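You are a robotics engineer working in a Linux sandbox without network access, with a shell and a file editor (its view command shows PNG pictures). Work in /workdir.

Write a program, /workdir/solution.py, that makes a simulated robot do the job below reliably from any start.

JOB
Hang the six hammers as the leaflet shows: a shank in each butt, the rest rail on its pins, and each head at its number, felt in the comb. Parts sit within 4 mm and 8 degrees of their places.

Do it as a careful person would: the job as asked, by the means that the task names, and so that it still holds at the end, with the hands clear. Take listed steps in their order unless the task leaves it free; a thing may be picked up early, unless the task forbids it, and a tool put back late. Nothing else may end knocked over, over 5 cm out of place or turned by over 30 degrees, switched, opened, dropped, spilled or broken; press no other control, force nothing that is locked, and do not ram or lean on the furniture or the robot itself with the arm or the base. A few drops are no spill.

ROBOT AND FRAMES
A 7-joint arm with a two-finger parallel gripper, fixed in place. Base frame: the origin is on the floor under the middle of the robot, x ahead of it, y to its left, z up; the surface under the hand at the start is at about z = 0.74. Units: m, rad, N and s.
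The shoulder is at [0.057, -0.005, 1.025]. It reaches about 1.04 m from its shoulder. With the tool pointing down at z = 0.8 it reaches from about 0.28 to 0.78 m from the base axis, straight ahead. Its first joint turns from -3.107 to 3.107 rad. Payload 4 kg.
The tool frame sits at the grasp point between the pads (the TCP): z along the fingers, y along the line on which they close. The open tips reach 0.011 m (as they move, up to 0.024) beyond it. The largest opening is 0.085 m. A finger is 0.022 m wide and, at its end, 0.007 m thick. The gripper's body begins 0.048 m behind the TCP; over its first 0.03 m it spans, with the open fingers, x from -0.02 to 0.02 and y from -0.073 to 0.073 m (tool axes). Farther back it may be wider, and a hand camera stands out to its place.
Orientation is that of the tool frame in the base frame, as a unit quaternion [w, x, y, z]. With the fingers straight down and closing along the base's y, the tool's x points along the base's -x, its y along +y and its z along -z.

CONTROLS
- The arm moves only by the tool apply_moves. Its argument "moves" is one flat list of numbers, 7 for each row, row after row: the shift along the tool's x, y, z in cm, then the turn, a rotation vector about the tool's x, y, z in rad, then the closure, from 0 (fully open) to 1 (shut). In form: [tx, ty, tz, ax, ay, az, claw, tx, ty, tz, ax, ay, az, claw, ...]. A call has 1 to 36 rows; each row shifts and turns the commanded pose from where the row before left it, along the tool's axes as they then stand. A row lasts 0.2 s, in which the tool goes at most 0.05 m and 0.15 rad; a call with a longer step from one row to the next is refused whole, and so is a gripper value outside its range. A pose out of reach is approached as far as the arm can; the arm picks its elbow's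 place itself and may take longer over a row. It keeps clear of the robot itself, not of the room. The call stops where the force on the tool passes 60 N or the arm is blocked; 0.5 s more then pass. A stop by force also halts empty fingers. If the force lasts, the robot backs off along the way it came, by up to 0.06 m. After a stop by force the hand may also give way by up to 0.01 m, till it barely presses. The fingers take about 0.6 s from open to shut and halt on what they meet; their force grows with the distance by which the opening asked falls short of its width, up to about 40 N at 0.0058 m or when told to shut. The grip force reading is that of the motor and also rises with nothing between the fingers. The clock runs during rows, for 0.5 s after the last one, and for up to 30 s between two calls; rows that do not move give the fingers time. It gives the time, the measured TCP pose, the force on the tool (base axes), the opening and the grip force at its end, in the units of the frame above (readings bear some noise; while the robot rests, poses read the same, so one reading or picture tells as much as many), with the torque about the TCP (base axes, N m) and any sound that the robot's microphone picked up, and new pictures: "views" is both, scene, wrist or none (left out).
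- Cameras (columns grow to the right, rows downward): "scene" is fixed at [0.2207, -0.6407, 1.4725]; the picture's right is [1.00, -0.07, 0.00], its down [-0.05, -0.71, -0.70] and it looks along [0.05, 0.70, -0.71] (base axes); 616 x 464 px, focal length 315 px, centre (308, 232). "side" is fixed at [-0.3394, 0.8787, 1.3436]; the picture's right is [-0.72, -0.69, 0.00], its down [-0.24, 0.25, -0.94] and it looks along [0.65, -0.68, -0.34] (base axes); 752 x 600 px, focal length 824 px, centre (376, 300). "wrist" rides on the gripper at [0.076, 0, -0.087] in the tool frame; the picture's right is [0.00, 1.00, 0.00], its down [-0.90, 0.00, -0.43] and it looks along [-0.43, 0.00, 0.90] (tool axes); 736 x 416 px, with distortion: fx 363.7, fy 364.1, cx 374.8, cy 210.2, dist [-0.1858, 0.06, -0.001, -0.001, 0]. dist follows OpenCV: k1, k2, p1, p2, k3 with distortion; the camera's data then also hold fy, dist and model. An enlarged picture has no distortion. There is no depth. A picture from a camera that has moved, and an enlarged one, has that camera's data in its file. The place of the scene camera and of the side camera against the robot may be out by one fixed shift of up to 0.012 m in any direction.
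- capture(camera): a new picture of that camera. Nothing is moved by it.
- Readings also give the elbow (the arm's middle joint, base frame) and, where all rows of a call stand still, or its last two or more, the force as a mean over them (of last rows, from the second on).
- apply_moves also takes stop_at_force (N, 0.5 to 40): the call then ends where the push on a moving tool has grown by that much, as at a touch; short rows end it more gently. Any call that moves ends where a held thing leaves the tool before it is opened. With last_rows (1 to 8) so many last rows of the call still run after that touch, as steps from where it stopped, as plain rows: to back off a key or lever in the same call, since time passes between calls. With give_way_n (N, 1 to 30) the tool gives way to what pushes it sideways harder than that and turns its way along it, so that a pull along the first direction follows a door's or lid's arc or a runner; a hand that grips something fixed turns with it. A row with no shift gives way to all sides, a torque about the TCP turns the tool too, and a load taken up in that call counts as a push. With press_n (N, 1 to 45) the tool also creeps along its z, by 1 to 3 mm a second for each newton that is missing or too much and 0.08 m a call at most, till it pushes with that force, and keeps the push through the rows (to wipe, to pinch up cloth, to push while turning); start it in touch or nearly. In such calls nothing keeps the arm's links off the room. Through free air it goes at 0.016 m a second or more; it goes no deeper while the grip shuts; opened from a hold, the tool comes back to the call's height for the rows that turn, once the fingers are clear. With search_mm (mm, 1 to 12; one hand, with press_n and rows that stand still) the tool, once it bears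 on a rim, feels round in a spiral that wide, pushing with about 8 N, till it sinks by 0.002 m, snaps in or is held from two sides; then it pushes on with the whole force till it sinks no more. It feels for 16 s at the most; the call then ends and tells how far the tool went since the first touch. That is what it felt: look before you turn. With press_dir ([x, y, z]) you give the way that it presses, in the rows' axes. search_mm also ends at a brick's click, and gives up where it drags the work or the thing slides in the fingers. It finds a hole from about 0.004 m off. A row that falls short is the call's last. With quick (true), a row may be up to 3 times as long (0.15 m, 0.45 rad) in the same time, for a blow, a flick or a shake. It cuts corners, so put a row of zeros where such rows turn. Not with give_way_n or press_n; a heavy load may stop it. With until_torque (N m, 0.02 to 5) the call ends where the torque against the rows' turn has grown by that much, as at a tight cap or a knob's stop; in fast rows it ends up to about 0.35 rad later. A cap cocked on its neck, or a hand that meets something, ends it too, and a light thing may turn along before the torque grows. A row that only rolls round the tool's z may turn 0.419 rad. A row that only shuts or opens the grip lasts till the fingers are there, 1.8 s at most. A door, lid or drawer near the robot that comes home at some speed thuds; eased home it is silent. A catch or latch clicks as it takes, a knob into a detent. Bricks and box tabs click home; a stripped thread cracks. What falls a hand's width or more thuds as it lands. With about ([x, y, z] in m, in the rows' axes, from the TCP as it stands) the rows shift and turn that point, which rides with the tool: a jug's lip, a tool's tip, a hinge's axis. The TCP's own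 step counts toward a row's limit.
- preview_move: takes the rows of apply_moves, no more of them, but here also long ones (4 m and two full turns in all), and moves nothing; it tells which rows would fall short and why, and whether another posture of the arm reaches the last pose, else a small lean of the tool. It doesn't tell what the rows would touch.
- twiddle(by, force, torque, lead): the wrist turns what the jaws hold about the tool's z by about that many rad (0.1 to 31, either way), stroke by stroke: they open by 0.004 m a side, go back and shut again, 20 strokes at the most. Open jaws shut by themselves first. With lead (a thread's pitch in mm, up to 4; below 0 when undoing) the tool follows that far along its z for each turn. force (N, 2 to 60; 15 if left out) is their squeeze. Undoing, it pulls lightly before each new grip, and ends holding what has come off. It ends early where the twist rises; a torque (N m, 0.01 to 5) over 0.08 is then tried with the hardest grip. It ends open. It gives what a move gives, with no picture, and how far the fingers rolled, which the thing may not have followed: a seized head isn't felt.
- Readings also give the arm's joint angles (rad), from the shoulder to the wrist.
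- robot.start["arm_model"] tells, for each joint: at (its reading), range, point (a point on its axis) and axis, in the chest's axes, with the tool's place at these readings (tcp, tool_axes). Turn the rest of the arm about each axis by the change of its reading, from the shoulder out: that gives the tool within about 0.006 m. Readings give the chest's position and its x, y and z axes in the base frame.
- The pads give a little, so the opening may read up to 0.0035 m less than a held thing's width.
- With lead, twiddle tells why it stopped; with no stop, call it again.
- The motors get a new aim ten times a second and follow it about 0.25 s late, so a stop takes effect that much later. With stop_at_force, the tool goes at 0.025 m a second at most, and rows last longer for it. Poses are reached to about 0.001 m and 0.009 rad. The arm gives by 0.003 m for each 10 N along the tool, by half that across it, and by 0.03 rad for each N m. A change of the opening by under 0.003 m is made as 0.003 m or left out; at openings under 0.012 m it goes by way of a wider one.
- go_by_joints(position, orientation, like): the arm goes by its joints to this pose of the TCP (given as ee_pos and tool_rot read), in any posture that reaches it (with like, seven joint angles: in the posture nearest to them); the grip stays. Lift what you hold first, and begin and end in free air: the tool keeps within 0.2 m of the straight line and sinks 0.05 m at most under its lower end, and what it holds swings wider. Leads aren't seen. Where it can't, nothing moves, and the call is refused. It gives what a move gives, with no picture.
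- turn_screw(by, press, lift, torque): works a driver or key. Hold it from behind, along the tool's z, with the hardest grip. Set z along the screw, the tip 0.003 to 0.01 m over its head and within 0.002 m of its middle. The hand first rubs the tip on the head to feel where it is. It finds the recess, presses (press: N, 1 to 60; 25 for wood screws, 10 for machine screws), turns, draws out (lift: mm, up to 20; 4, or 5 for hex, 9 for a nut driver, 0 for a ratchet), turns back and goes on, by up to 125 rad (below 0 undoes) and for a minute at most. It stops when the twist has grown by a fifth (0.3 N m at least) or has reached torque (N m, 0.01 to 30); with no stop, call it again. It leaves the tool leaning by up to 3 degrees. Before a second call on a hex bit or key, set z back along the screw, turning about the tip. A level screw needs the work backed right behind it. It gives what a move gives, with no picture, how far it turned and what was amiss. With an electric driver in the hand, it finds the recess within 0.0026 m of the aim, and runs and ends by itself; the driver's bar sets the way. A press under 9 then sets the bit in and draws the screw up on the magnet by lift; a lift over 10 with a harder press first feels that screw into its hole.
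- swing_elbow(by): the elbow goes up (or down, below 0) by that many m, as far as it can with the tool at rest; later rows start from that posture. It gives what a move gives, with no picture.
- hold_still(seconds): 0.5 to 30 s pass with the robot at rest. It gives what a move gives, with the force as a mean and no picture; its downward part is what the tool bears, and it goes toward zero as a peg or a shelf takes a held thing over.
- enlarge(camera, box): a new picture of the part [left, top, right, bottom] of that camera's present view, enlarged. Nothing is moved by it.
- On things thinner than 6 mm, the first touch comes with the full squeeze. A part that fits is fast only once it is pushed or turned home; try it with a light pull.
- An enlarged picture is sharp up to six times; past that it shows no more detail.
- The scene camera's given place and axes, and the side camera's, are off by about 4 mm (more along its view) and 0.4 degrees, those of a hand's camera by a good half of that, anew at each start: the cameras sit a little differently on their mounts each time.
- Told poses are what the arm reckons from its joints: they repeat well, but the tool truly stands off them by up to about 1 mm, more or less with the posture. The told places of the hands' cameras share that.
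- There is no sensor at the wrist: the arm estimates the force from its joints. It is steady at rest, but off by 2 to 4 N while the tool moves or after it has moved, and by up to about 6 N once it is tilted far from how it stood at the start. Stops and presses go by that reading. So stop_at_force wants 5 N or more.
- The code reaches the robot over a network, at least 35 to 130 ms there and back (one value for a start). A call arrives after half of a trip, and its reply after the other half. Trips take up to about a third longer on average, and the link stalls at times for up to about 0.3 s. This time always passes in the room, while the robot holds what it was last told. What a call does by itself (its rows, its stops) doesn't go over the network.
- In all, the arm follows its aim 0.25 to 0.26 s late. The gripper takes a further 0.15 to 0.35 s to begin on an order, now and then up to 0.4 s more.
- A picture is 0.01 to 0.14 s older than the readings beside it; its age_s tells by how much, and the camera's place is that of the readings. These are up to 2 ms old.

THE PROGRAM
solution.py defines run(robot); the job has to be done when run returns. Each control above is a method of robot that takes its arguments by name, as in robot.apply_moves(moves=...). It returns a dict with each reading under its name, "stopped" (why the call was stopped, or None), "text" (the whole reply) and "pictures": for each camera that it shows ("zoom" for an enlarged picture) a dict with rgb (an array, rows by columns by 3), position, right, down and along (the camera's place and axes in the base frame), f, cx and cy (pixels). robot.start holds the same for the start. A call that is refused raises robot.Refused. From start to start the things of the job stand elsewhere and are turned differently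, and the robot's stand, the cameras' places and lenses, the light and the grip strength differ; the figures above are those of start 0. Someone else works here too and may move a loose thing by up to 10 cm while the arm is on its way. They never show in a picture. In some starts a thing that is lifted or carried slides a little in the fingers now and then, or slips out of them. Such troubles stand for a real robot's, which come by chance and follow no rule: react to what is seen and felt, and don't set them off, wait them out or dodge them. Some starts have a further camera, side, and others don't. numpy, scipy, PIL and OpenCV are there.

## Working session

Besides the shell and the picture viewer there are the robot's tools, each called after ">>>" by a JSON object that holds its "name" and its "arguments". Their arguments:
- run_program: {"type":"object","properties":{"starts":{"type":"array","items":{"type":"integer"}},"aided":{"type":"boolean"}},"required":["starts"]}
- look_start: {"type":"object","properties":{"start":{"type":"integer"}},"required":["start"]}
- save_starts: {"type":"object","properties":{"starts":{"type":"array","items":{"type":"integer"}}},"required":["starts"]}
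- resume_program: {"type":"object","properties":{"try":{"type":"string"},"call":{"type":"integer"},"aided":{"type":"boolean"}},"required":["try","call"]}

Start 0 reads:
time_s: 0.0
ee_pos: [0.4549, 0.062, 1.1127]
tool_rot: [-0.001, 0.0, 1.0, 0.0]
ft_force: [0.0, 0.0, 0.0]
ft_torque: [0.0, 0.0, 0.0]
opening: 0.0852
finger_force: 0.0
joint angles: [-0.557, 0.358, -1.042, 1.384, 0.307, 1.573, 2.684]
elbow: [0.176, -0.0819, 1.4212]
chest position: [-0.0001, 0.0, 1.0249]
chest axes: [[1.0, 0.0004, 0.0], [-0.0004, 1.0, 0.0], [0.0, 0.0, 1.0]]
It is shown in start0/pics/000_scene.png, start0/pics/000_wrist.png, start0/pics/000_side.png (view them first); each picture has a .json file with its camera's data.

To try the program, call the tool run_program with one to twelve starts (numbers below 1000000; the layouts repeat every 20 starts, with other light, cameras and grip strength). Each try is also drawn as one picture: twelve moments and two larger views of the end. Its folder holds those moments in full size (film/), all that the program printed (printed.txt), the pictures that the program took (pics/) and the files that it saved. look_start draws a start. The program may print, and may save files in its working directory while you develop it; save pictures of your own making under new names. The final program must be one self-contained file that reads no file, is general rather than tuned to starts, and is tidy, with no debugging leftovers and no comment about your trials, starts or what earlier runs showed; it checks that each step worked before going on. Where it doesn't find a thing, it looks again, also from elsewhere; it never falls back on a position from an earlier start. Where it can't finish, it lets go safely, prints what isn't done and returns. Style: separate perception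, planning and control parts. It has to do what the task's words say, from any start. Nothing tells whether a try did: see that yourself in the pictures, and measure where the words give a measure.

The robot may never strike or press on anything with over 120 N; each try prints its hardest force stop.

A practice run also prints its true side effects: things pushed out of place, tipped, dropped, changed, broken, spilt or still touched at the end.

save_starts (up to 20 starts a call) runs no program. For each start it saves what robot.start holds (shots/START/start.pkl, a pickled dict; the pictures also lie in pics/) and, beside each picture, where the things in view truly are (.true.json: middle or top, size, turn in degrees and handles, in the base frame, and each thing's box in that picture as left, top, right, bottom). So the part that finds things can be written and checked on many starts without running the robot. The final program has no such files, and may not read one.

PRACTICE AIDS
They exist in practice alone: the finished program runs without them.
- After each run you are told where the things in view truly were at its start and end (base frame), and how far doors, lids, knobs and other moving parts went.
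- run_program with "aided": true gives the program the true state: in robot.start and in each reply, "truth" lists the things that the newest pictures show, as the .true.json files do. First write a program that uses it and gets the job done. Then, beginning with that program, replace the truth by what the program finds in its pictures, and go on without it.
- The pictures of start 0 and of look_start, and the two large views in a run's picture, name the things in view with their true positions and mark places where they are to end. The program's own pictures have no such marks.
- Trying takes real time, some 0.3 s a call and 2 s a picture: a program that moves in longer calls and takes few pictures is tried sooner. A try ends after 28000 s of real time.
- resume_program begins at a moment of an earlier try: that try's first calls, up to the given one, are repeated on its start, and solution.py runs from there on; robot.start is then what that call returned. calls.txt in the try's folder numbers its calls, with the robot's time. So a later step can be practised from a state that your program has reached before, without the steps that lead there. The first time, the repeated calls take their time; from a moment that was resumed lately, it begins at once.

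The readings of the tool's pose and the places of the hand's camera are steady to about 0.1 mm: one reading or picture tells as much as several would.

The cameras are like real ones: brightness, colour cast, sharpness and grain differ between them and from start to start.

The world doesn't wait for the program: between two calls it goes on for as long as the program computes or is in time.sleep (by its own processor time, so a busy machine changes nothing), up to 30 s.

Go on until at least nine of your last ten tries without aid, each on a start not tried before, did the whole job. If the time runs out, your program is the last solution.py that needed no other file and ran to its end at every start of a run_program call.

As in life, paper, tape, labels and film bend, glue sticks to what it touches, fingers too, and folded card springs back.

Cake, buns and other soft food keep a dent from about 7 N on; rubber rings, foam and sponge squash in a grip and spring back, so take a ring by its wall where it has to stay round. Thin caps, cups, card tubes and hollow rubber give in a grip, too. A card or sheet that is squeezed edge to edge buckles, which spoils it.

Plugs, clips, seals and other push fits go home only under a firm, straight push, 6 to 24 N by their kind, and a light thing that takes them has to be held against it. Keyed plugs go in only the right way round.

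```bash
cd /workdir; ls -laR . | head -50; cat start0/pics/*.json | head -200; nproc; free -g
```

```text
.:
total 16
drwxr-xr-x  4 agent agent 4096 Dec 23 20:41 .
drwxr-xr-x 22 root  root  4096 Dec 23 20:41 ..
drwxr-xr-x  2 agent agent 4096 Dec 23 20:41 pics
drwxr-xr-x  3 agent agent 4096 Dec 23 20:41 start0

./pics:
total 8
drwxr-xr-x 2 agent agent 4096 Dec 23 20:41 .
drwxr-xr-x 4 agent agent 4096 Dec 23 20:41 ..

./start0:
total 12
drwxr-xr-x 3 agent agent 4096 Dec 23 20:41 .
drwxr-xr-x 4 agent agent 4096 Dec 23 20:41 ..
drwxr-xr-x 2 agent agent 4096 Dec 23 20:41 pics

./start0/pics:
total 1456
drwxr-xr-x 2 agent agent   4096 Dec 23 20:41 .
drwxr-xr-x 3 agent agent   4096 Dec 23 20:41 ..
-rw-r--r-- 1 agent agent    198 Jan  1  1970 000_scene.json
-rw-r--r-- 1 agent agent 449111 Jan  1  1970 000_scene.png
-rw-r--r-- 1 agent agent    199 Jan  1  1970 000_side.json
-rw-r--r-- 1 agent agent 582406 Jan  1  1970 000_side.png
-rw-r--r-- 1 agent agent    272 Jan  1  1970 000_wrist.json
-rw-r--r-- 1 agent agent 433673 Jan  1  1970 000_wrist.png
{"position": [0.2207, -0.6407, 1.4725], "right": [0.9977, -0.0673, 0.0], "down": [-0.048, -0.7113, -0.7013], "along": [0.0472, 0.6997, -0.7129], "f": 315.3, "cx": 308.0, "cy": 232.0, "age_s": 0.041}{"position": [-0.3394, 0.8787, 1.3436], "right": [-0.7244, -0.6893, 0.0], "down": [-0.2376, 0.2497, -0.9387], "along": [0.6471, -0.6801, -0.3446], "f": 824.2, "cx": 376.0, "cy": 300.0, "age_s": 0.05}{"position": [0.3794, 0.0619, 1.1995], "right": [-0.0005, 1.0, 0.0015], "down": [0.9039, -0.0002, 0.4279], "along": [0.4279, 0.0016, -0.9039], "f": 363.7, "cx": 374.8, "cy": 210.2, "fy": 364.1, "dist": [-0.1858, 0.06, -0.001, -0.001, 0], "model": "radial", "age_s": 0.048}2
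               total        used        free      shared  buff/cache   available
Mem:               3           0           3           0           0           3
Swap:              0           0           0
```

View /workdir/start0/pics/000_scene.png

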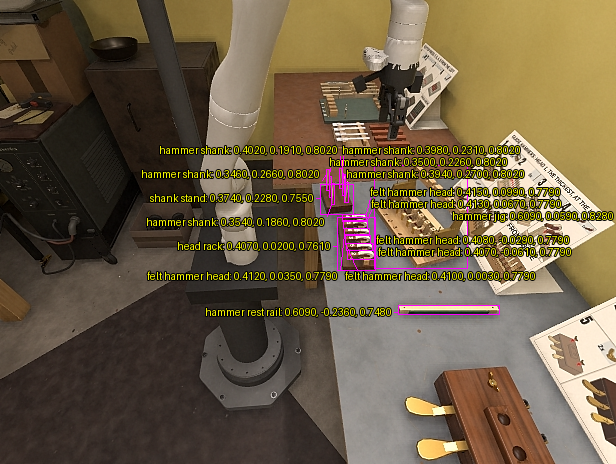

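View /workdir/start0/pics/000_wrist.png

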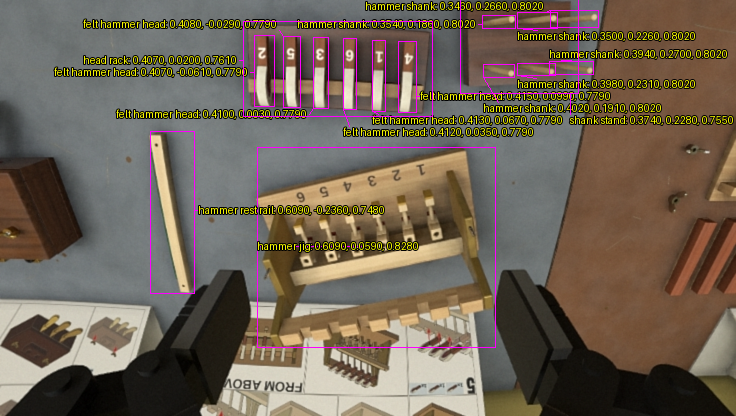

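View /workdir/start0/pics/000_side.png

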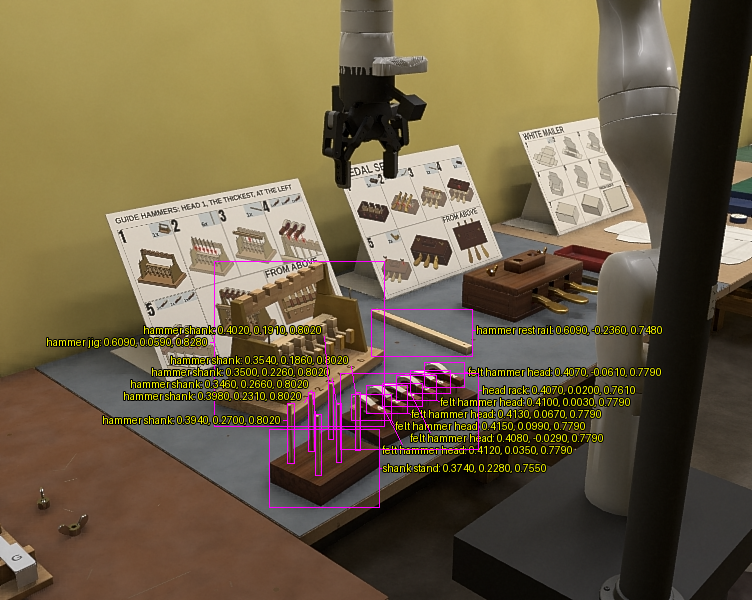

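>>> {"name": "save_starts", "arguments": {"starts": [0,1,2,3,4,5,6,7,8,9,10,11,12,13,14,15,16,17,18,19]}}

```text
shots/0: start.pkl, pics/000_scene.true.json, pics/000_wrist.true.json, pics/000_side.true.json
shots/1: start.pkl, pics/000_scene.true.json, pics/000_wrist.true.json, pics/000_side.true.json
shots/2: start.pkl, pics/000_scene.true.json, pics/000_wrist.true.json, pics/000_side.true.json
shots/3: start.pkl, pics/000_scene.true.json, pics/000_wrist.true.json, pics/000_side.true.json
shots/4: start.pkl, pics/000_scene.true.json, pics/000_wrist.true.json, pics/000_side.true.json
shots/5: start.pkl, pics/000_scene.true.json, pics/000_wrist.true.json, pics/000_side.true.json
shots/6: start.pkl, pics/000_scene.true.json, pics/000_wrist.true.json, pics/000_side.true.json
shots/7: start.pkl, pics/000_scene.true.json, pics/000_wrist.true.json, pics/000_side.true.json
shots/8: start.pkl, pics/000_scene.true.json, pics/000_wrist.true.json, pics/000_side.true.json
shots/9: start.pkl, pics/000_scene.true.json, pics/000_wrist.true.json, pics/000_side.true.json
shots/10: start.pkl, pics/000_scene.true.json, pics/000_wrist.true.json, pics/000_side.true.json
shots/11: start.pkl, pics/000_scene.true.json, pics/000_wrist.true.json, pics/000_side.true.json
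shots/12: start.pkl, pics/000_scene.true.json, pics/000_wrist.true.json, pics/000_side.true.json
shots/13: start.pkl, pics/000_scene.true.json, pics/000_wrist.true.json, pics/000_side.true.json
shots/14: start.pkl, pics/000_scene.true.json, pics/000_wrist.true.json, pics/000_side.true.json
shots/15: start.pkl, pics/000_scene.true.json, pics/000_wrist.true.json, pics/000_side.true.json
shots/16: start.pkl, pics/000_scene.true.json, pics/000_wrist.true.json, pics/000_side.true.json
shots/17: start.pkl, pics/000_scene.true.json, pics/000_wrist.true.json, pics/000_side.true.json
shots/18: start.pkl, pics/000_scene.true.json, pics/000_wrist.true.json, pics/000_side.true.json
shots/19: start.pkl, pics/000_scene.true.json, pics/000_wrist.true.json, pics/000_side.true.json
```

```bash
cd /workdir; python3 -c "import numpy, scipy, cv2, PIL, sys; print(sys.version, numpy.__version__, scipy.__version__, cv2.__version__, PIL.__version__)"; pip list 2>/dev/null; ls -R shots | head -40
```

```text
3.13.15 (main, Aug  5 2026, 12:25:43) [GCC 15.3.0] 2.3.5 1.16.1 4.12.0 12.3.0
shots:
0
1
10
11
12
13
14
15
16
17
18
19
2
3
4
5
6
7
8
9

shots/0:
pics
start.pkl

shots/0/pics:
000_scene.json
000_scene.png
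000_scene.true.json
000_side.json
000_side.png
000_side.true.json
000_wrist.json
000_wrist.png
000_wrist.true.json

shots/1:
pics
start.pkl
```

```bash
cd /workdir; cat shots/0/pics/000_wrist.true.json; echo; python3 -c "
import pickle
s=pickle.load(open('shots/0/start.pkl','rb'))
for k,v in s.items():
    if k!='pictures': print(k,':',v)
for k,v in s['pictures'].items():
    print(k,{a:(b if a!='rgb' else b.shape) for a,b in v.items()})
"
```

```text
{"time_s": 0.0, "things": [{"name": "hammer jig", "centre": [0.609, 0.059, 0.828], "size": [0.28, 0.15, 0.176], "yaw": -76.0, "tilt": 0, "foot_top_z": [0.74, 0.916], "box": [257, 147, 495, 347]}, {"name": "hammer shank", "centre": [0.346, 0.266, 0.802], "size": [0.006, 0.006, 0.105], "yaw": -85.0, "tilt": 0, "foot_top_z": [0.75, 0.855], "box": [550, 10, 598, 27]}, {"name": "felt hammer head", "centre": [0.413, 0.067, 0.779], "size": [0.01, 0.077, 0.032], "yaw": -93.0, "tilt": 0, "foot_top_z": [0.763, 0.795], "box": [372, 40, 385, 111]}, {"name": "hammer shank", "centre": [0.394, 0.27, 0.802], "size": [0.006, 0.006, 0.105], "yaw": -85.0, "tilt": 0, "foot_top_z": [0.75, 0.855], "box": [549, 61, 593, 74]}, {"name": "felt hammer head", "centre": [0.407, -0.061, 0.779], "size": [0.01, 0.077, 0.029], "yaw": -93.0, "tilt": 0, "foot_top_z": [0.765, 0.794], "box": [254, 35, 274, 106]}, {"name": "hammer shank", "centre": [0.35, 0.226, 0.802], "size": [0.006, 0.006, 0.105], "yaw": -85.0, "tilt": 0, "foot_top_z": [0.75, 0.855], "box": [517, 12, 557, 28]}, {"name": "felt hammer head", "centre": [0.41, 0.003, 0.779], "size": [0.01, 0.077, 0.026], "yaw": -93.0, "tilt": 0, "foot_top_z": [0.767, 0.792], "box": [313, 37, 328, 108]}, {"name": "hammer shank", "centre": [0.398, 0.231, 0.802], "size": [0.006, 0.006, 0.105], "yaw": -85.0, "tilt":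 0, "foot_top_z": [0.75, 0.855], "box": [517, 63, 555, 75]}, {"name": "felt hammer head", "centre": [0.415, 0.099, 0.779], "size": [0.01, 0.077, 0.022], "yaw": -93.0, "tilt": 0, "foot_top_z": [0.768, 0.791], "box": [398, 41, 416, 112]}, {"name": "hammer shank", "centre": [0.354, 0.186, 0.802], "size": [0.006, 0.006, 0.105], "yaw": -85.0, "tilt": 0, "foot_top_z": [0.75, 0.855], "box": [482, 15, 515, 28]}, {"name": "felt hammer head", "centre": [0.408, -0.029, 0.779], "size": [0.01, 0.077, 0.019], "yaw": -93.0, "tilt": 0, "foot_top_z": [0.77, 0.789], "box": [283, 36, 300, 107]}, {"name": "hammer shank", "centre": [0.402, 0.191, 0.802], "size": [0.006, 0.006, 0.105], "yaw": -85.0, "tilt": 0, "foot_top_z": [0.75, 0.855], "box": [483, 64, 514, 77]}, {"name": "felt hammer head", "centre": [0.412, 0.035, 0.779], "size": [0.01, 0.077, 0.016], "yaw": -93.0, "tilt": 0, "foot_top_z": [0.771, 0.787], "box": [343, 38, 356, 109]}, {"name": "hammer rest rail", "centre": [0.609, -0.236, 0.748], "size": [0.256, 0.02, 0.016], "yaw": 176.0, "tilt": 0, "foot_top_z": [0.74, 0.756], "box": [150, 131, 194, 293]}, {"name": "head rack", "centre": [0.407, 0.02, 0.761], "size": [0.21, 0.095, 0.042], "yaw": -93.0, "tilt": 0, "foot_top_z": [0.74, 0.782], "box": [243, 21, 432, 116]}, {"name": "shank stand", "centre": [0.374, 0.228, 0.755], "size": [0.12, 0.09, 0.03], "yaw": -85.0, "tilt": 0, "foot_top_z": [0.74, 0.77], "box": [460, -6, 578, 93]}]}
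stopped : None
text : time_s: 0.0
ee_pos: [0.4549, 0.062, 1.1127]
tool_rot: [-0.001, 0.0, 1.0, 0.0]
ft_force: [0.0, 0.0, 0.0]
ft_torque: [0.0, 0.0, 0.0]
opening: 0.0852
finger_force: 0.0
joint angles: [-0.557, 0.358, -1.042, 1.384, 0.307, 1.573, 2.684]
elbow: [0.176, -0.0819, 1.4212]
chest position: [-0.0001, 0.0, 1.0249]
chest axes: [[1.0, 0.0004, 0.0], [-0.0004, 1.0, 0.0], [0.0, 0.0, 1.0]]
time_s : 0.0
ee_pos : [0.4549, 0.062, 1.1127]
tool_rot : [-0.001, 0.0, 1.0, 0.0]
ft_force : [0.0, 0.0, 0.0]
ft_torque : [0.0, 0.0, 0.0]
opening : 0.0852
finger_force : 0.0
joint angles : [-0.557, 0.358, -1.042, 1.384, 0.307, 1.573, 2.684]
elbow : [0.176, -0.0819, 1.4212]
chest position : [-0.0001, 0.0, 1.0249]
chest axes : [[1.0, 0.0004, 0.0], [-0.0004, 1.0, 0.0], [0.0, 0.0, 1.0]]
arm_model : {'at': [-0.55641, 0.35832, -1.04109, 1.38492, 0.30665, 1.57202, 2.68449], 'range': [[-3.05433, 3.05433], [-2.19911, 2.19911], [-3.05433, 3.05433], [0.03491, 2.53073], [-3.05433, 3.05433], [-2.04204, 2.04204], [-3.05433, 3.05433]], 'point': [[0.06, 0.0, -0.1284], [0.0572, -0.0046, 0.0], [0.1164, -0.049, 0.197], [0.1764, -0.0825, 0.396], [0.3609, 0.0148, 0.3977], [0.4559, 0.0616, 0.3976], [0.4554, 0.0617, 0.2301]], 'axis': [[0.0, 0.0, 1.0], [0.5282, 0.8491, 0.0], [-0.2978, 0.1852, -0.9365], [-0.4194, 0.8559, 0.3027], [-0.8978, -0.4403, 0.001], [-0.4403, 0.8978, 0.0009], [0.0023, 0.0002, 1.0]], 'slides': [False, False, False, False, False, False, False], 'tcp': [0.4551, 0.0617, 0.0881], 'tool_axes': [[-1.0, 0.0011, 0.0023], [0.0011, 1.0, -0.0002], [-0.0023, -0.0002, -1.0]]}
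scene {'position': array([ 0.2207, -0.6407,  1.4725]), 'right': array([ 0.9977, -0.0673,  0.    ]), 'down': array([-0.048 , -0.7113, -0.7013]), 'along': array([ 0.0472,  0.6997, -0.7129]), 'f': 315.3, 'cx': 308.0, 'cy': 232.0, 'age_s': 0.041, 'rgb': (464, 616, 3)}
wrist {'position': array([0.3794, 0.0619, 1.1995]), 'right': array([-5.0e-04,  1.0e+00,  1.5e-03]), 'down': array([ 9.039e-01, -2.000e-04,  4.279e-01]), 'along': array([ 0.4279,  0.0016, -0.9039]), 'f': 363.7, 'cx': 374.8, 'cy': 210.2, 'fy': 364.1, 'dist': array([-0.1858,  0.06  , -0.001 , -0.001 ,  0.    ]), 'model': 'radial', 'age_s': 0.048, 'rgb': (416, 736, 3)}
side {'position': array([-0.3394,  0.8787,  1.3436]), 'right': array([-0.7244, -0.6893,  0.    ]), 'down': array([-0.2376,  0.2497, -0.9387]), 'along': array([ 0.6471, -0.6801, -0.3446]), 'f': 824.2, 'cx': 376.0, 'cy': 300.0, 'age_s': 0.05, 'rgb': (600, 752, 3)}
```

>>> {"name": "look_start", "arguments": {"start": 1}}

```text
time_s: 0.0
ee_pos: [0.2648, 0.2674, 1.1101]
tool_rot: [0.001, -0.002, 1.0, 0.001]
ft_force: [0.0, 0.0, 0.0]
ft_torque: [0.0, 0.0, 0.0]
opening: 0.0851
finger_force: 0.0
joint angles: [0.908, 0.054, -0.005, 1.599, 0.0, 1.487, 2.231]
elbow: [0.0782, 0.0149, 1.4452]
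chest position: [0.0, 0.0, 1.0248]
chest axes: [[1.0, 0.0004, 0.0], [-0.0004, 1.0, 0.0], [0.0, 0.0, 1.0]]
pictures: runs/002_start1/pics/000_scene.png, runs/002_start1/pics/000_wrist.png, runs/002_start1/pics/000_side.png
```

```bash
cd /workdir; cat > /tmp/m.py <<'E'
import pickle, json, numpy as np, cv2
ims=[];ims2=[]
for i in range(20):
    s=pickle.load(open(f'shots/{i}/start.pkl','rb'))
    th={}
    for c in ['scene','wrist','side']:
        for t in json.load(open(f'shots/{i}/pics/000_{c}.true.json'))['things']:
            th[(t['name'],tuple(t['centre']))]=t
    print(i,s['ee_pos'],s['tool_rot'],s['chest position'],s['arm_model']['point'][1], list(s['pictures']), s['pictures']['wrist']['rgb'].shape, s['pictures']['wrist']['f'],s['pictures']['scene']['rgb'].shape,s['pictures']['scene']['position'])
    for t in th.values():
        if t['name'] not in('hammer shank','felt hammer head'): print('    ',t['name'],t['centre'],t['size'],t['yaw'])
    ims.append(cv2.resize(s['pictures']['wrist']['rgb'],(490,277)))
    ims2.append(cv2.resize(s['pictures']['scene']['rgb'],(490,369)))
cv2.imwrite('/tmp/w.png',np.vstack([np.hstack(ims[i*4:i*4+4]) for i in range(5)])[...,::-1])
cv2.imwrite('/tmp/s.png',np.vstack([np.hstack(ims2[i*4:i*4+4]) for i in range(5)])[...,::-1])
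E
python3 /tmp/m.py
```

```text
0 [0.4549, 0.062, 1.1127] [-0.001, 0.0, 1.0, 0.0] [-0.0001, 0.0, 1.0249] [0.0572, -0.0046, 0.0] ['scene', 'wrist', 'side'] (416, 736, 3) 363.7 (464, 616, 3) [ 0.2207 -0.6407  1.4725]
     hammer jig [0.609, 0.059, 0.828] [0.28, 0.15, 0.176] -76.0
     hammer rest rail [0.609, -0.236, 0.748] [0.256, 0.02, 0.016] 176.0
     head rack [0.407, 0.02, 0.761] [0.21, 0.095, 0.042] -93.0
     shank stand [0.374, 0.228, 0.755] [0.12, 0.09, 0.03] -85.0
1 [0.2648, 0.2674, 1.1101] [0.001, -0.002, 1.0, 0.001] [0.0, 0.0, 1.0248] [0.0642, -0.0033, 0.0] ['scene', 'wrist', 'side'] (416, 736, 3) 363.7 (464, 616, 3) [ 0.2208 -0.4901  1.4727]
     hammer jig [0.72, 0.107, 0.828] [0.28, 0.15, 0.176] -77.0
     hammer rest rail [0.603, -0.134, 0.748] [0.256, 0.02, 0.016] 19.0
     shank stand [0.526, 0.303, 0.755] [0.12, 0.09, 0.03] -92.0
2 [0.4546, 0.3304, 1.0304] [-0.001, 0.0, 1.0, 0.0] [-0.0001, -0.0002, 1.0249] [0.0631, -0.0044, 0.0] ['scene', 'wrist', 'side'] (416, 736, 3) 363.7 (464, 616, 3) [ 0.2246 -0.4926  1.472 ]
     hammer jig [0.685, 0.03, 0.828] [0.28, 0.15, 0.176] -79.0
     hammer rest rail [0.608, -0.35, 0.748] [0.256, 0.02, 0.016] -167.0
     wing nut [0.547, 0.426, 0.749] [0.038, 0.014, 0.019] -90.0
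     lettered keytop [0.552, 0.512, 0.765] [0.023, 0.147, 0.022] -90.0
3 [0.2646, 0.3536, 1.0174] [0.0, 0.0, 1.0, 0.0] [0.0, -0.0002, 1.0249] [0.0646, -0.0028, 0.0] ['scene', 'wrist', 'side'] (416, 736, 3) 363.7 (464, 616, 3) [0.4048 0.6421 1.3124]
     hammer jig [0.474, 0.382, 0.828] [0.28, 0.15, 0.176] -39.0
     hammer rest rail [0.612, 0.127, 0.748] [0.256, 0.02, 0.016] 68.0
     shank stand [0.241, 0.355, 0.755] [0.12, 0.09, 0.03] -44.0
     head rack [0.344, 0.196, 0.761] [0.21, 0.095, 0.042] -46.0
4 [0.4423, -0.1245, 1.0989] [0.0, 0.0, 1.0, 0.0] [0.0001, -0.0, 1.0249] [0.0598, -0.0054, 0.0] ['scene', 'wrist', 'side'] (416, 736, 3) 363.7 (464, 616, 3) [ 0.0583 -0.6456  1.4727]
     hammer jig [0.677, 0.0, 0.828] [0.28, 0.15, 0.176] 88.0
     hammer rest rail [0.621, -0.325, 0.748] [0.256, 0.02, 0.016] -7.0
     head rack [0.455, -0.062, 0.761] [0.21, 0.095, 0.042] -118.0
     shank stand [0.387, 0.142, 0.755] [0.12, 0.09, 0.03] -104.0
5 [0.4584, -0.0345, 1.0358] [0.0, 0.001, 1.0, -0.001] [0.0, -0.0, 1.0248] [0.0645, 0.0029, 0.0] ['scene', 'wrist', 'side'] (416, 736, 3) 363.7 (464, 616, 3) [ 0.2304 -0.4953  1.3153]
     hammer jig [0.783, 0.101, 0.828] [0.28, 0.15, 0.176] -114.0
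     hammer rest rail [0.745, -0.184, 0.748] [0.256, 0.02, 0.016] 38.0
     head rack [0.538, 0.032, 0.761] [0.21, 0.095, 0.042] -95.0
     shank stand [0.562, 0.242, 0.755] [0.12, 0.09, 0.03] -128.0
6 [0.394, 0.1733, 1.0536] [0.001, 0.0, 1.0, 0.001] [-0.0, 0.0, 1.0246] [0.0596, -0.0054, 0.0] ['scene', 'wrist', 'side'] (416, 736, 3) 363.7 (464, 616, 3) [ 0.4038 -0.6411  1.4729]
     hammer jig [0.776, 0.105, 0.828] [0.28, 0.15, 0.176] 84.0
     hammer rest rail [0.744, -0.208, 0.748] [0.256, 0.02, 0.016] -118.0
     shank stand [0.557, 0.3, 0.755] [0.12, 0.09, 0.03] -73.0
     head rack [0.571, 0.077, 0.761] [0.21, 0.095, 0.042] -68.0
7 [0.3824, -0.2556, 1.1187] [0.0, -0.001, 1.0, 0.0] [-0.0, -0.0, 1.0248] [0.0585, -0.0052, 0.0] ['scene', 'wrist', 'side'] (416, 736, 3) 363.7 (464, 616, 3) [0.2282 0.4948 1.4725]
     hammer jig [0.789, 0.072, 0.828] [0.28, 0.15, 0.176] -89.0
     hammer rest rail [0.685, -0.189, 0.748] [0.256, 0.02, 0.016] -151.0
8 [0.4595, -0.0125, 1.0448] [0.0, -0.001, 1.0, -0.001] [-0.0, 0.0002, 1.025] [0.0643, 0.0032, 0.0] ['scene', 'wrist', 'side'] (416, 736, 3) 363.7 (464, 616, 3) [0.4072 0.4948 1.4721]
     hammer jig [0.745, 0.109, 0.828] [0.28, 0.15, 0.176] 81.0
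     hammer rest rail [0.742, -0.241, 0.748] [0.256, 0.02, 0.016] -57.0
     head rack [0.544, 0.035, 0.761] [0.21, 0.095, 0.042] -83.0
     shank stand [0.531, 0.229, 0.755] [0.12, 0.09, 0.03] -87.0
9 [0.4812, -0.2523, 1.0248] [0.0, 0.0, 1.0, 0.0] [0.0001, -0.0001, 1.0248] [0.059, -0.0053, 0.0] ['scene', 'wrist', 'side'] (416, 736, 3) 363.7 (464, 616, 3) [0.2232 0.64   1.3139]
     hammer jig [0.711, 0.035, 0.828] [0.28, 0.15, 0.176] 83.0
     hammer rest rail [0.698, -0.25, 0.748] [0.256, 0.02, 0.016] 48.0
     head rack [0.497, -0.076, 0.761] [0.21, 0.095, 0.042] -99.0
     brass wing nut [0.695, -0.543, 0.822] [0.038, 0.014, 0.019] -90.0
10 [0.4808, -0.253, 1.0726] [0.0, 0.0, 1.0, 0.0] [-0.0001, 0.0001, 1.0249] [0.0591, -0.0053, 0.0] ['scene', 'wrist', 'side'] (416, 736, 3) 363.7 (464, 616, 3) [ 0.2281 -0.6456  1.4724]
     hammer jig [0.729, 0.008, 0.828] [0.28, 0.15, 0.176] 115.0
     hammer rest rail [0.652, -0.281, 0.748] [0.256, 0.02, 0.016] -160.0
     head rack [0.519, -0.068, 0.761] [0.21, 0.095, 0.042] -82.0
     brass wing nut [0.695, -0.543, 0.822] [0.038, 0.014, 0.019] -90.0
11 [0.459, 0.0298, 1.0283] [0.001, -0.001, 1.0, 0.0] [0.0001, -0.0001, 1.0247] [0.0566, -0.0041, 0.0] ['scene', 'wrist', 'side'] (416, 736, 3) 363.7 (464, 616, 3) [ 0.3988 -0.6386  1.3149]
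     hammer jig [0.658, 0.067, 0.828] [0.28, 0.15, 0.176] -86.0
     hammer rest rail [0.524, -0.163, 0.748] [0.256, 0.02, 0.016] 20.0
     head rack [0.467, 0.053, 0.761] [0.21, 0.095, 0.042] -92.0
     shank stand [0.429, 0.253, 0.755] [0.12, 0.09, 0.03] -76.0
12 [0.4329, -0.161, 1.054] [0.0, 0.001, 1.0, 0.0] [-0.0001, 0.0001, 1.0247] [0.0609, -0.0053, 0.0] ['scene', 'wrist', 'side'] (416, 736, 3) 363.7 (464, 616, 3) [ 0.0602 -0.4937  1.3165]
     hammer jig [0.744, -0.012, 0.828] [0.28, 0.15, 0.176] 64.0
     hammer rest rail [0.709, -0.282, 0.748] [0.256, 0.02, 0.016] 159.0
     head rack [0.526, -0.064, 0.761] [0.21, 0.095, 0.042] -102.0
     shank stand [0.501, 0.144, 0.755] [0.12, 0.09, 0.03] -64.0
13 [0.4443, -0.1486, 1.095] [0.0, 0.0, 1.0, 0.0] [-0.0001, 0.0, 1.0247] [0.06, -0.0054, 0.0] ['scene', 'wrist', 'side'] (416, 736, 3) 363.7 (464, 616, 3) [ 0.0581 -0.4923  1.3144]
     hammer jig [0.741, -0.093, 0.828] [0.28, 0.15, 0.176] -86.0
     hammer rest rail [0.761, -0.287, 0.748] [0.256, 0.02, 0.016] 8.0
     head rack [0.559, -0.129, 0.761] [0.21, 0.095, 0.042] -78.0
     shank stand [0.534, 0.084, 0.755] [0.12, 0.09, 0.03] -89.0
14 [0.466, 0.0829, 1.0258] [-0.001, -0.001, 1.0, 0.0] [-0.0001, -0.0001, 1.025] [0.0573, -0.0046, 0.0] ['scene', 'wrist', 'side'] (416, 736, 3) 363.7 (464, 616, 3) [ 0.2214 -0.6396  1.3139]
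     hammer jig [0.722, 0.047, 0.828] [0.28, 0.15, 0.176] 76.0
     hammer rest rail [0.641, -0.226, 0.748] [0.256, 0.02, 0.016] 14.0
     head rack [0.488, 0.018, 0.761] [0.21, 0.095, 0.042] -82.0
     shank stand [0.516, 0.228, 0.755] [0.12, 0.09, 0.03] -96.0
15 [0.46, 0.0092, 1.0855] [0.0, 0.0, 1.0, 0.001] [-0.0001, -0.0, 1.0247] [0.056, -0.0036, 0.0] ['scene', 'wrist', 'side'] (416, 736, 3) 363.7 (464, 616, 3) [ 0.0571 -0.6445  1.4723]
     hammer jig [0.61, 0.072, 0.828] [0.28, 0.15, 0.176] 96.0
     hammer rest rail [0.59, -0.218, 0.748] [0.256, 0.02, 0.016] -133.0
     head rack [0.408, -0.116, 0.761] [0.21, 0.095, 0.042] -102.0
     shank stand [0.393, 0.207, 0.755] [0.12, 0.09, 0.03] -97.0
16 [0.3091, 0.3403, 1.0209] [0.0, 0.0, 1.0, 0.0] [0.0001, 0.0, 1.0248] [0.0642, -0.0033, 0.0] ['scene', 'wrist', 'side'] (416, 736, 3) 363.7 (464, 616, 3) [ 0.0544 -0.4911  1.4727]
     hammer jig [0.646, -0.027, 0.828] [0.28, 0.15, 0.176] -100.0
     hammer rest rail [0.589, -0.311, 0.748] [0.256, 0.02, 0.016] -10.0
     shank stand [0.448, 0.198, 0.755] [0.12, 0.09, 0.03] -104.0
     wing nut [0.547, 0.476, 0.749] [0.038, 0.014, 0.019] -90.0
17 [0.4523, -0.0003, 1.0703] [0.001, -0.001, 1.0, 0.0] [0.0, -0.0001, 1.0251] [0.0645, -0.003, 0.0] ['scene', 'wrist', 'side'] (416, 736, 3) 363.7 (464, 616, 3) [ 0.4027 -0.6408  1.473 ]
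     hammer jig [0.741, -0.115, 0.828] [0.28, 0.15, 0.176] -84.0
     hammer rest rail [0.747, -0.386, 0.748] [0.256, 0.02, 0.016] 19.0
     shank stand [0.628, 0.112, 0.755] [0.12, 0.09, 0.03] -84.0
     head rack [0.556, -0.19, 0.761] [0.21, 0.095, 0.042] -87.0
18 [0.4597, 0.0108, 1.0845] [0.0, 0.0, 1.0, 0.0] [-0.0001, 0.0002, 1.0249] [0.0561, -0.0037, 0.0] ['scene', 'wrist', 'side'] (416, 736, 3) 363.7 (464, 616, 3) [ 0.0578 -0.6462  1.4719]
     hammer jig [0.67, 0.118, 0.828] [0.28, 0.15, 0.176] -89.0
     hammer rest rail [0.497, -0.149, 0.748] [0.256, 0.02, 0.016] -174.0
     head rack [0.44, 0.02, 0.761] [0.21, 0.095, 0.042] -79.0
     shank stand [0.453, 0.256, 0.755] [0.12, 0.09, 0.03] -77.0
19 [0.357, 0.2898, 1.0894] [0.0, 0.0, 1.0, 0.0] [0.0001, -0.0, 1.0248] [0.0636, -0.004, 0.0] ['scene', 'wrist', 'side'] (416, 736, 3) 363.7 (464, 616, 3) [ 0.227  -0.6395  1.3177]
     hammer jig [0.727, -0.014, 0.828] [0.28, 0.15, 0.176] 89.0
     hammer rest rail [0.725, -0.307, 0.748] [0.256, 0.02, 0.016] -176.0
     shank stand [0.559, 0.149, 0.755] [0.12, 0.09, 0.03] -100.0
```

View /tmp/w.png

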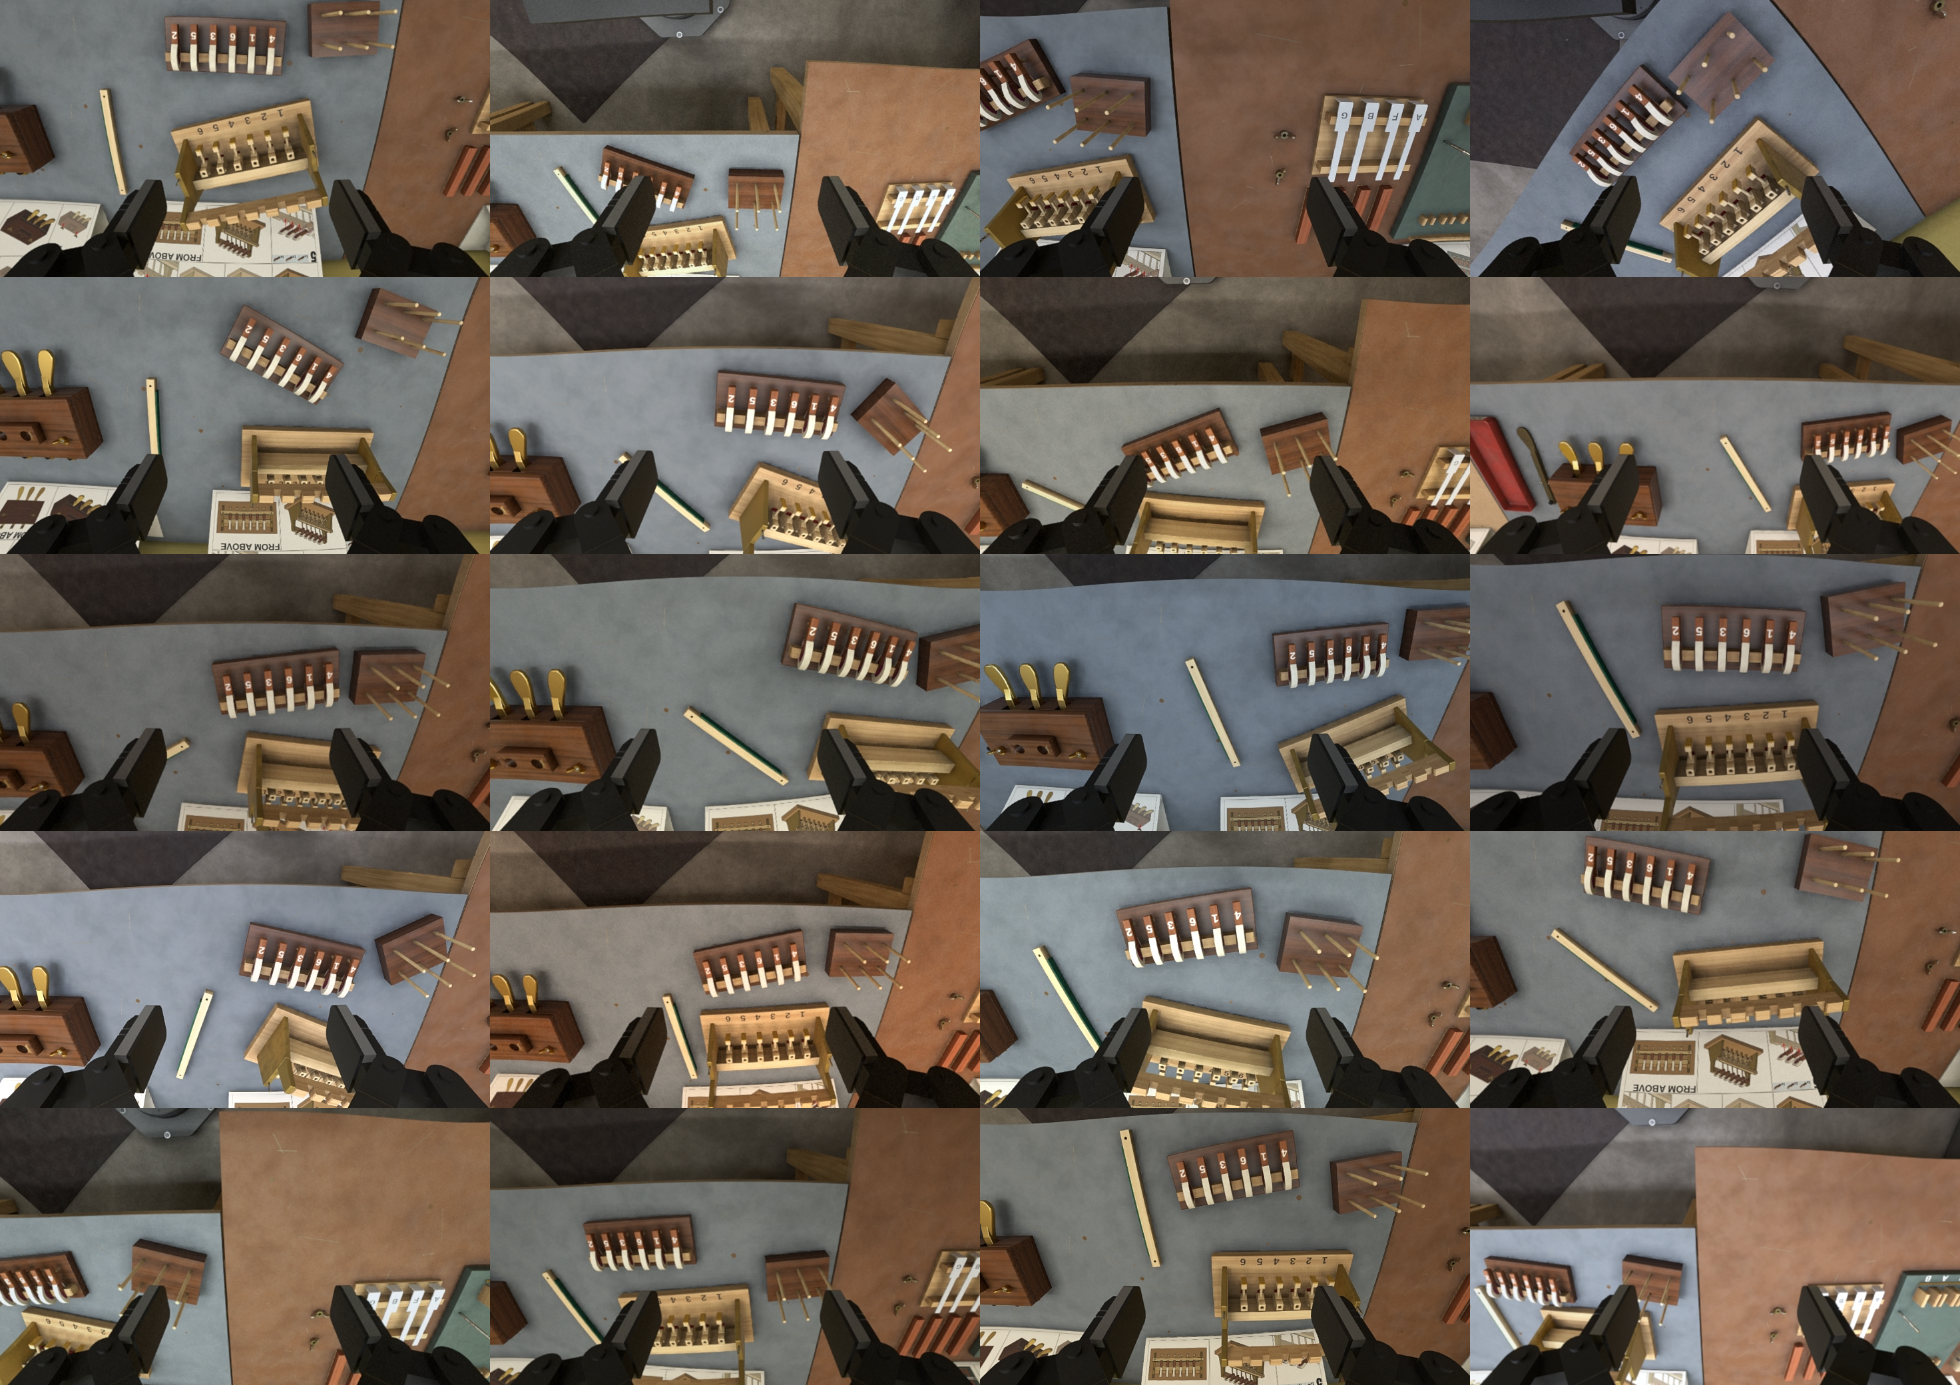

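```bash
mkdir -p /workdir/dev; cd /workdir; cat > dev/base.py <<'E'
import numpy as np, cv2, pickle, json
from scipy.spatial.transform import Rotation as Rot

def qmat(q):
    return Rot.from_quat([q[1], q[2], q[3], q[0]]).as_matrix()
def matq(R):
    x, y, z, w = Rot.from_matrix(R).as_quat()
    return [float(w), float(x), float(y), float(z)]
def Rz(a): return Rot.from_rotvec([0, 0, a]).as_matrix()
DOWN = np.diag([-1.0, 1.0, -1.0])
CAM_P = np.array([0.076, 0, -0.087])

class Arm:
    def __init__(s, robot):
        s.r = robot; s.last = robot.start
        s.p = np.array(robot.start['ee_pos']); s.R = qmat(robot.start['tool_rot']); s.claw = 0.0
        s.n = 0
    def sync(s):
        s.p = np.array(s.last['ee_pos']); s.R = qmat(s.last['tool_rot'])
    def rows(s, p, R, step=0.045, turn=0.14, claw=None):
        if claw is not None: s.claw = claw
        rv = Rot.from_matrix(s.R.T @ R).as_rotvec()
        n = max(1, int(np.ceil(max(np.linalg.norm(p - s.p) / step, np.linalg.norm(rv) / turn))))
        d = (p - s.p) / n; out = []
        for i in range(n):
            out.append(list(s.R.T @ d * 100) + list(rv / n) + [s.claw])
            s.R = s.R @ Rot.from_rotvec(rv / n).as_matrix()
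        s.p = np.array(p, float); s.R = R.copy()
        return out
    def go(s, p, R=None, views='none', step=0.045, claw=None, **kw):
        s.sync()
        rows = s.rows(np.array(p, float), s.R if R is None else R, step=step, claw=claw)
        while rows:
            a, rows = rows[:36], rows[36:]
            s.last = s.r.apply_moves(moves=[float(v) for r in a for v in r], views='none' if rows else views, **kw)
            if s.last['stopped']: print('stopped', s.last['stopped']); break
        return s.last
    def save(s, name, pic):
        pickle.dump(dict(pic, ee_pos=s.last['ee_pos'], tool_rot=s.last['tool_rot']), open(name + '.pkl', 'wb'))
    def look(s, target, dist, az, el):
        """camera at dist from target, seen from azimuth az and elevation el"""
        d = -np.array([np.cos(az) * np.cos(el), np.sin(az) * np.cos(el), np.sin(el)])
        right = np.array([np.sin(az), -np.cos(az), 0.0])
        down = np.cross(d, right)
        C = np.c_[right, down, d]
        Ct = np.c_[[0, 1, 0], [-0.9039, 0, -0.4279], [-0.4279, 0, 0.9039]]
        R = Rot.from_matrix(C @ Ct.T).as_matrix()
        return np.array(target) - d * dist - R @ CAM_P, R
E
cat > dev/e1.py <<'E'
def run(robot):
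    a = Arm(robot)
    r = robot.enlarge(camera='side', box=[90, 170, 350, 380])
    print({k: v for k, v in r.items() if k != 'pictures'})
    print({k: (v if k != 'rgb' else v.shape) for k, v in r['pictures']['zoom'].items()})
    print(robot.start.get('truth'))
    p, R = a.look([0.80, 0.09, 0.88], 0.45, np.pi, np.radians(45))
    print(p, R)
    r = a.go(p, R, views='wrist'); print(r['text'])
    r = robot.enlarge(camera='wrist', box=[190, 0, 550, 208])
    print({k: (v if k != 'rgb' else v.shape) for k, v in r['pictures']['zoom'].items()})
    r = robot.enlarge(camera='wrist', box=[190, 150, 550, 358])
    a.go([0.6, 0.06, 1.1], DOWN)
    a.go([0.6, 0.06, 0.98], DOWN, views='wrist')
    r = robot.enlarge(camera='wrist', box=[200, 0, 550, 208])
E
cat dev/base.py dev/e1.py > solution.py
```

```text
(no output)
```

>>> {"name": "run_program", "arguments": {"starts": [0], "aided": true}}

```text
start 0: the program ran to its end; ended at 4 s after 7 calls; force stops 0; side effects: none; picture: runs/003_start0/film.png
truly, at the start (base frame, m): hammer jig middle [0.609, 0.059, 0.828], turned -76.0 degrees; hammer shank middle [0.346, 0.266, 0.802], turned -85.0 degrees; felt hammer head middle [0.413, 0.067, 0.779], turned -93.0 degrees; hammer shank middle [0.394, 0.27, 0.802], turned -85.0 degrees; felt hammer head middle [0.407, -0.061, 0.779], turned -93.0 degrees; hammer shank middle [0.35, 0.226, 0.802], turned -85.0 degrees; felt hammer head middle [0.41, 0.003, 0.779], turned -93.0 degrees; hammer shank middle [0.398, 0.231, 0.802], turned -85.0 degrees; felt hammer head middle [0.415, 0.099, 0.779], turned -93.0 degrees; hammer shank middle [0.354, 0.186, 0.802], turned -85.0 degrees; felt hammer head middle [0.408, -0.029, 0.779], turned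 -93.0 degrees; hammer shank middle [0.402, 0.191, 0.802], turned -85.0 degrees; felt hammer head middle [0.412, 0.035, 0.779], turned -93.0 degrees; hammer rest rail middle [0.609, -0.236, 0.748], turned 176.0 degrees; head rack middle [0.407, 0.02, 0.761], turned -93.0 degrees; shank stand middle [0.374, 0.228, 0.755], turned -85.0 degrees
truly, at the end (base frame, m): hammer jig middle [0.609, 0.059, 0.828], turned -76.0 degrees; hammer shank middle [0.346, 0.266, 0.802], turned -85.0 degrees; felt hammer head middle [0.413, 0.067, 0.779], turned -93.0 degrees; hammer shank middle [0.394, 0.27, 0.802], turned -85.0 degrees; felt hammer head middle [0.407, -0.061, 0.779], turned -93.0 degrees; hammer shank middle [0.35, 0.226, 0.802], turned -85.0 degrees; felt hammer head middle [0.41, 0.003, 0.779], turned -93.0 degrees; hammer shank middle [0.398, 0.231, 0.802], turned -85.0 degrees; felt hammer head middle [0.415, 0.099, 0.779], turned -93.0 degrees; hammer shank middle [0.354, 0.186, 0.802], turned -85.0 degrees; felt hammer head middle [0.408, -0.029, 0.779], turned -93.0 degrees; hammer shank middle [0.402, 0.191, 0.802], turned -85.0 degrees; felt hammer head middle [0.412, 0.035, 0.779], turned -93.0 degrees; hammer rest rail middle [0.609, -0.236, 0.748], turned 176.0 degrees; leaflet middle [0.858, 0.011, 0.873], turned -91.0 degrees; head rack middle [0.407, 0.02, 0.761], turned -93.0 degrees
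foot_top_z': [0.765, 0.794]}, {'name': 'hammer shank', 'centre': [0.35, 0.226, 0.802], 'size': [0.006, 0.006, 0.105], 'yaw': -85.0, 'tilt': 0, 'foot_top_z': [0.75, 0.855]}, {'name': 'felt hammer head', 'centre': [0.41, 0.003, 0.779], 'size': [0.01, 0.077, 0.026], 'yaw': -93.0, 'tilt': 0, 'foot_top_z': [0.767, 0.792]}, {'name': 'hammer shank', 'centre': [0.398, 0.231, 0.802], 'size': [0.006, 0.006, 0.105], 'yaw': -85.0, 'tilt': 0, 'foot_top_z': [0.75, 0.855]}, {'name': 'felt hammer head', 'centre': [0.415, 0.099, 0.779], 'size': [0.01, 0.077, 0.022], 'yaw': -93.0, 'tilt': 0, 'foot_top_z': [0.768, 0.791]}, {'name': 'hammer shank', 'centre': [0.354, 0.186, 0.802], 'size': [0.006, 0.006, 0.105], 'yaw': -85.0, 'tilt': 0, 'foot_top_z': [0.75, 0.855]}, {'name': 'felt hammer head', 'centre': [0.408, -0.029, 0.779], 'size': [0.01, 0.077, 0.019], 'yaw': -93.0, 'tilt': 0, 'foot_top_z': [0.77, 0.789]}, {'name': 'hammer shank', 'centre': [0.402, 0.191, 0.802], 'size': [0.006, 0.006, 0.105], 'yaw': -85.0, 'tilt': 0, 'foot_top_z': [0.75, 0.855]}, {'name': 'felt hammer head', 'centre': [0.412, 0.035, 0.779], 'size': [0.01, 0.077, 0.016], 'yaw': -93.0, 'tilt': 0, 'foot_top_z': [0.771, 0.787]}, {'name': 'hammer rest rail', 'centre': [0.609, -0.236, 0.748], 'size': [0.256, 0.02, 0.016], 'yaw': 176.0, 'tilt': 0, 'foot_top_z': [0.74, 0.756]}, {'name': 'head rack', 'centre': [0.407, 0.02, 0.761], 'size': [0.21, 0.095, 0.042], 'yaw': -93.0, 'tilt': 0, 'foot_top_z': [0.74, 0.782]}, {'name': 'shank stand', 'centre': [0.374, 0.228, 0.755], 'size': [0.12, 0.09, 0.03], 'yaw': -85.0, 'tilt': 0, 'foot_top_z': [0.74, 0.77]}]
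[0.582649   0.09       1.14185205] [[-9.41661901e-01  1.15320323e-16  3.36560343e-01]
 [ 1.15320323e-16  1.00000000e+00 -1.99891894e-17]
 [-3.36560343e-01  1.99891894e-17 -9.41661901e-01]]
time_s: 1.3
ee_pos: [0.5836, 0.0895, 1.1413]
tool_rot: [0.167, 0.001, 0.986, 0.0]
ft_force: [-1.3, 0.0, -1.7]
ft_torque: [-0.11, -0.33, -0.02]
opening: 0.0852
finger_force: 0.0
joint angles: [-0.387, 0.424, -0.974, 1.251, 0.517, 1.347, 2.608]
elbow: [0.2131, -0.0712, 1.41]
joints allow a turn about the tool's z of: [6.109, -0.698]
chest position: [-0.0001, 0.0, 1.0249]
chest axes: [[1.0, 0.0, 0.0], [0.0, 1.0, 0.0], [0.0, 0.0, 1.0]]
{'position': array([0.4828, 0.0897, 1.1979]), 'right': array([0.0018, 1.    , 0.0029]), 'down': array([ 0.7101, -0.0033,  0.7041]), 'along': array([ 0.7041,  0.0009, -0.7101]), 'f': 654.6, 'cx': 377.2, 'cy': 419.8, 'age_s': 0.041, 'rgb': (416, 736, 3)}
```

```bash
cd /workdir; ls -R runs/003_start0; cat runs/003_start0/calls.txt; head -c 1500 runs/003_start0/printed.txt
```

```text
runs/003_start0:
calls.txt
film
film.png
pics
printed.txt
solution.py

runs/003_start0/film:
00_0s.png
01_0s.png
02_0s.png
03_0s.png
04_0s.png
05_0s.png
06_4s.png
07_4s.png
08_4s.png
09_4s.png
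10_4s.png
11_4s.png

runs/003_start0/pics:
000_scene.json
000_scene.png
000_side.json
000_side.png
000_wrist.json
000_wrist.png
001_zoom.json
001_zoom.png
002_wrist.json
002_wrist.png
003_zoom.json
003_zoom.png
004_zoom.json
004_zoom.png
006_wrist.json
006_wrist.png
007_zoom.json
007_zoom.png
1 0.1 s enlarge
2 1.3 s apply_moves
3 1.4 s enlarge
4 1.4 s enlarge
5 2.8 s apply_moves
6 3.9 s apply_moves
7 4.0 s enlarge
{'stopped': None, 'text': '2.86 times; it has an f, cx and cy of its own', '2.86 times; it has an f, cx and cy of its own': '', 'truth': [{'name': 'hammer jig', 'centre': [0.609, 0.059, 0.828], 'size': [0.28, 0.15, 0.176], 'yaw': -76.0, 'tilt': 0, 'foot_top_z': [0.74, 0.916]}, {'name': 'hammer shank', 'centre': [0.346, 0.266, 0.802], 'size': [0.006, 0.006, 0.105], 'yaw': -85.0, 'tilt': 0, 'foot_top_z': [0.75, 0.855]}, {'name': 'felt hammer head', 'centre': [0.413, 0.067, 0.779], 'size': [0.01, 0.077, 0.032], 'yaw': -93.0, 'tilt': 0, 'foot_top_z': [0.763, 0.795]}, {'name': 'hammer shank', 'centre': [0.394, 0.27, 0.802], 'size': [0.006, 0.006, 0.105], 'yaw': -85.0, 'tilt': 0, 'foot_top_z': [0.75, 0.855]}, {'name': 'felt hammer head', 'centre': [0.407, -0.061, 0.779], 'size': [0.01, 0.077, 0.029], 'yaw': -93.0, 'tilt': 0, 'foot_top_z': [0.765, 0.794]}, {'name': 'hammer shank', 'centre': [0.35, 0.226, 0.802], 'size': [0.006, 0.006, 0.105], 'yaw': -85.0, 'tilt': 0, 'foot_top_z': [0.75, 0.855]}, {'name': 'felt hammer head', 'centre': [0.41, 0.003, 0.779], 'size': [0.01, 0.077, 0.026], 'yaw': -93.0, 'tilt': 0, 'foot_top_z': [0.767, 0.792]}, {'name': 'hammer shank', 'centre': [0.398, 0.231, 0.802], 'size': [0.006, 0.006, 0.105], 'yaw': -85.0, 'tilt': 0, 'foot_top_z': [0.75, 0.855]}, {'name': 'felt hammer head', 'centre': [0.415, 0.099, 0.779], 'size': [0.01, 0.077, 0.022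], 'yaw': -93.0, 'tilt': 0, 'foot_top_z': [0.768, 0.791]}, {'name': 'hammer shank', 'centre': [0.354, 0.186, 0.802]
```

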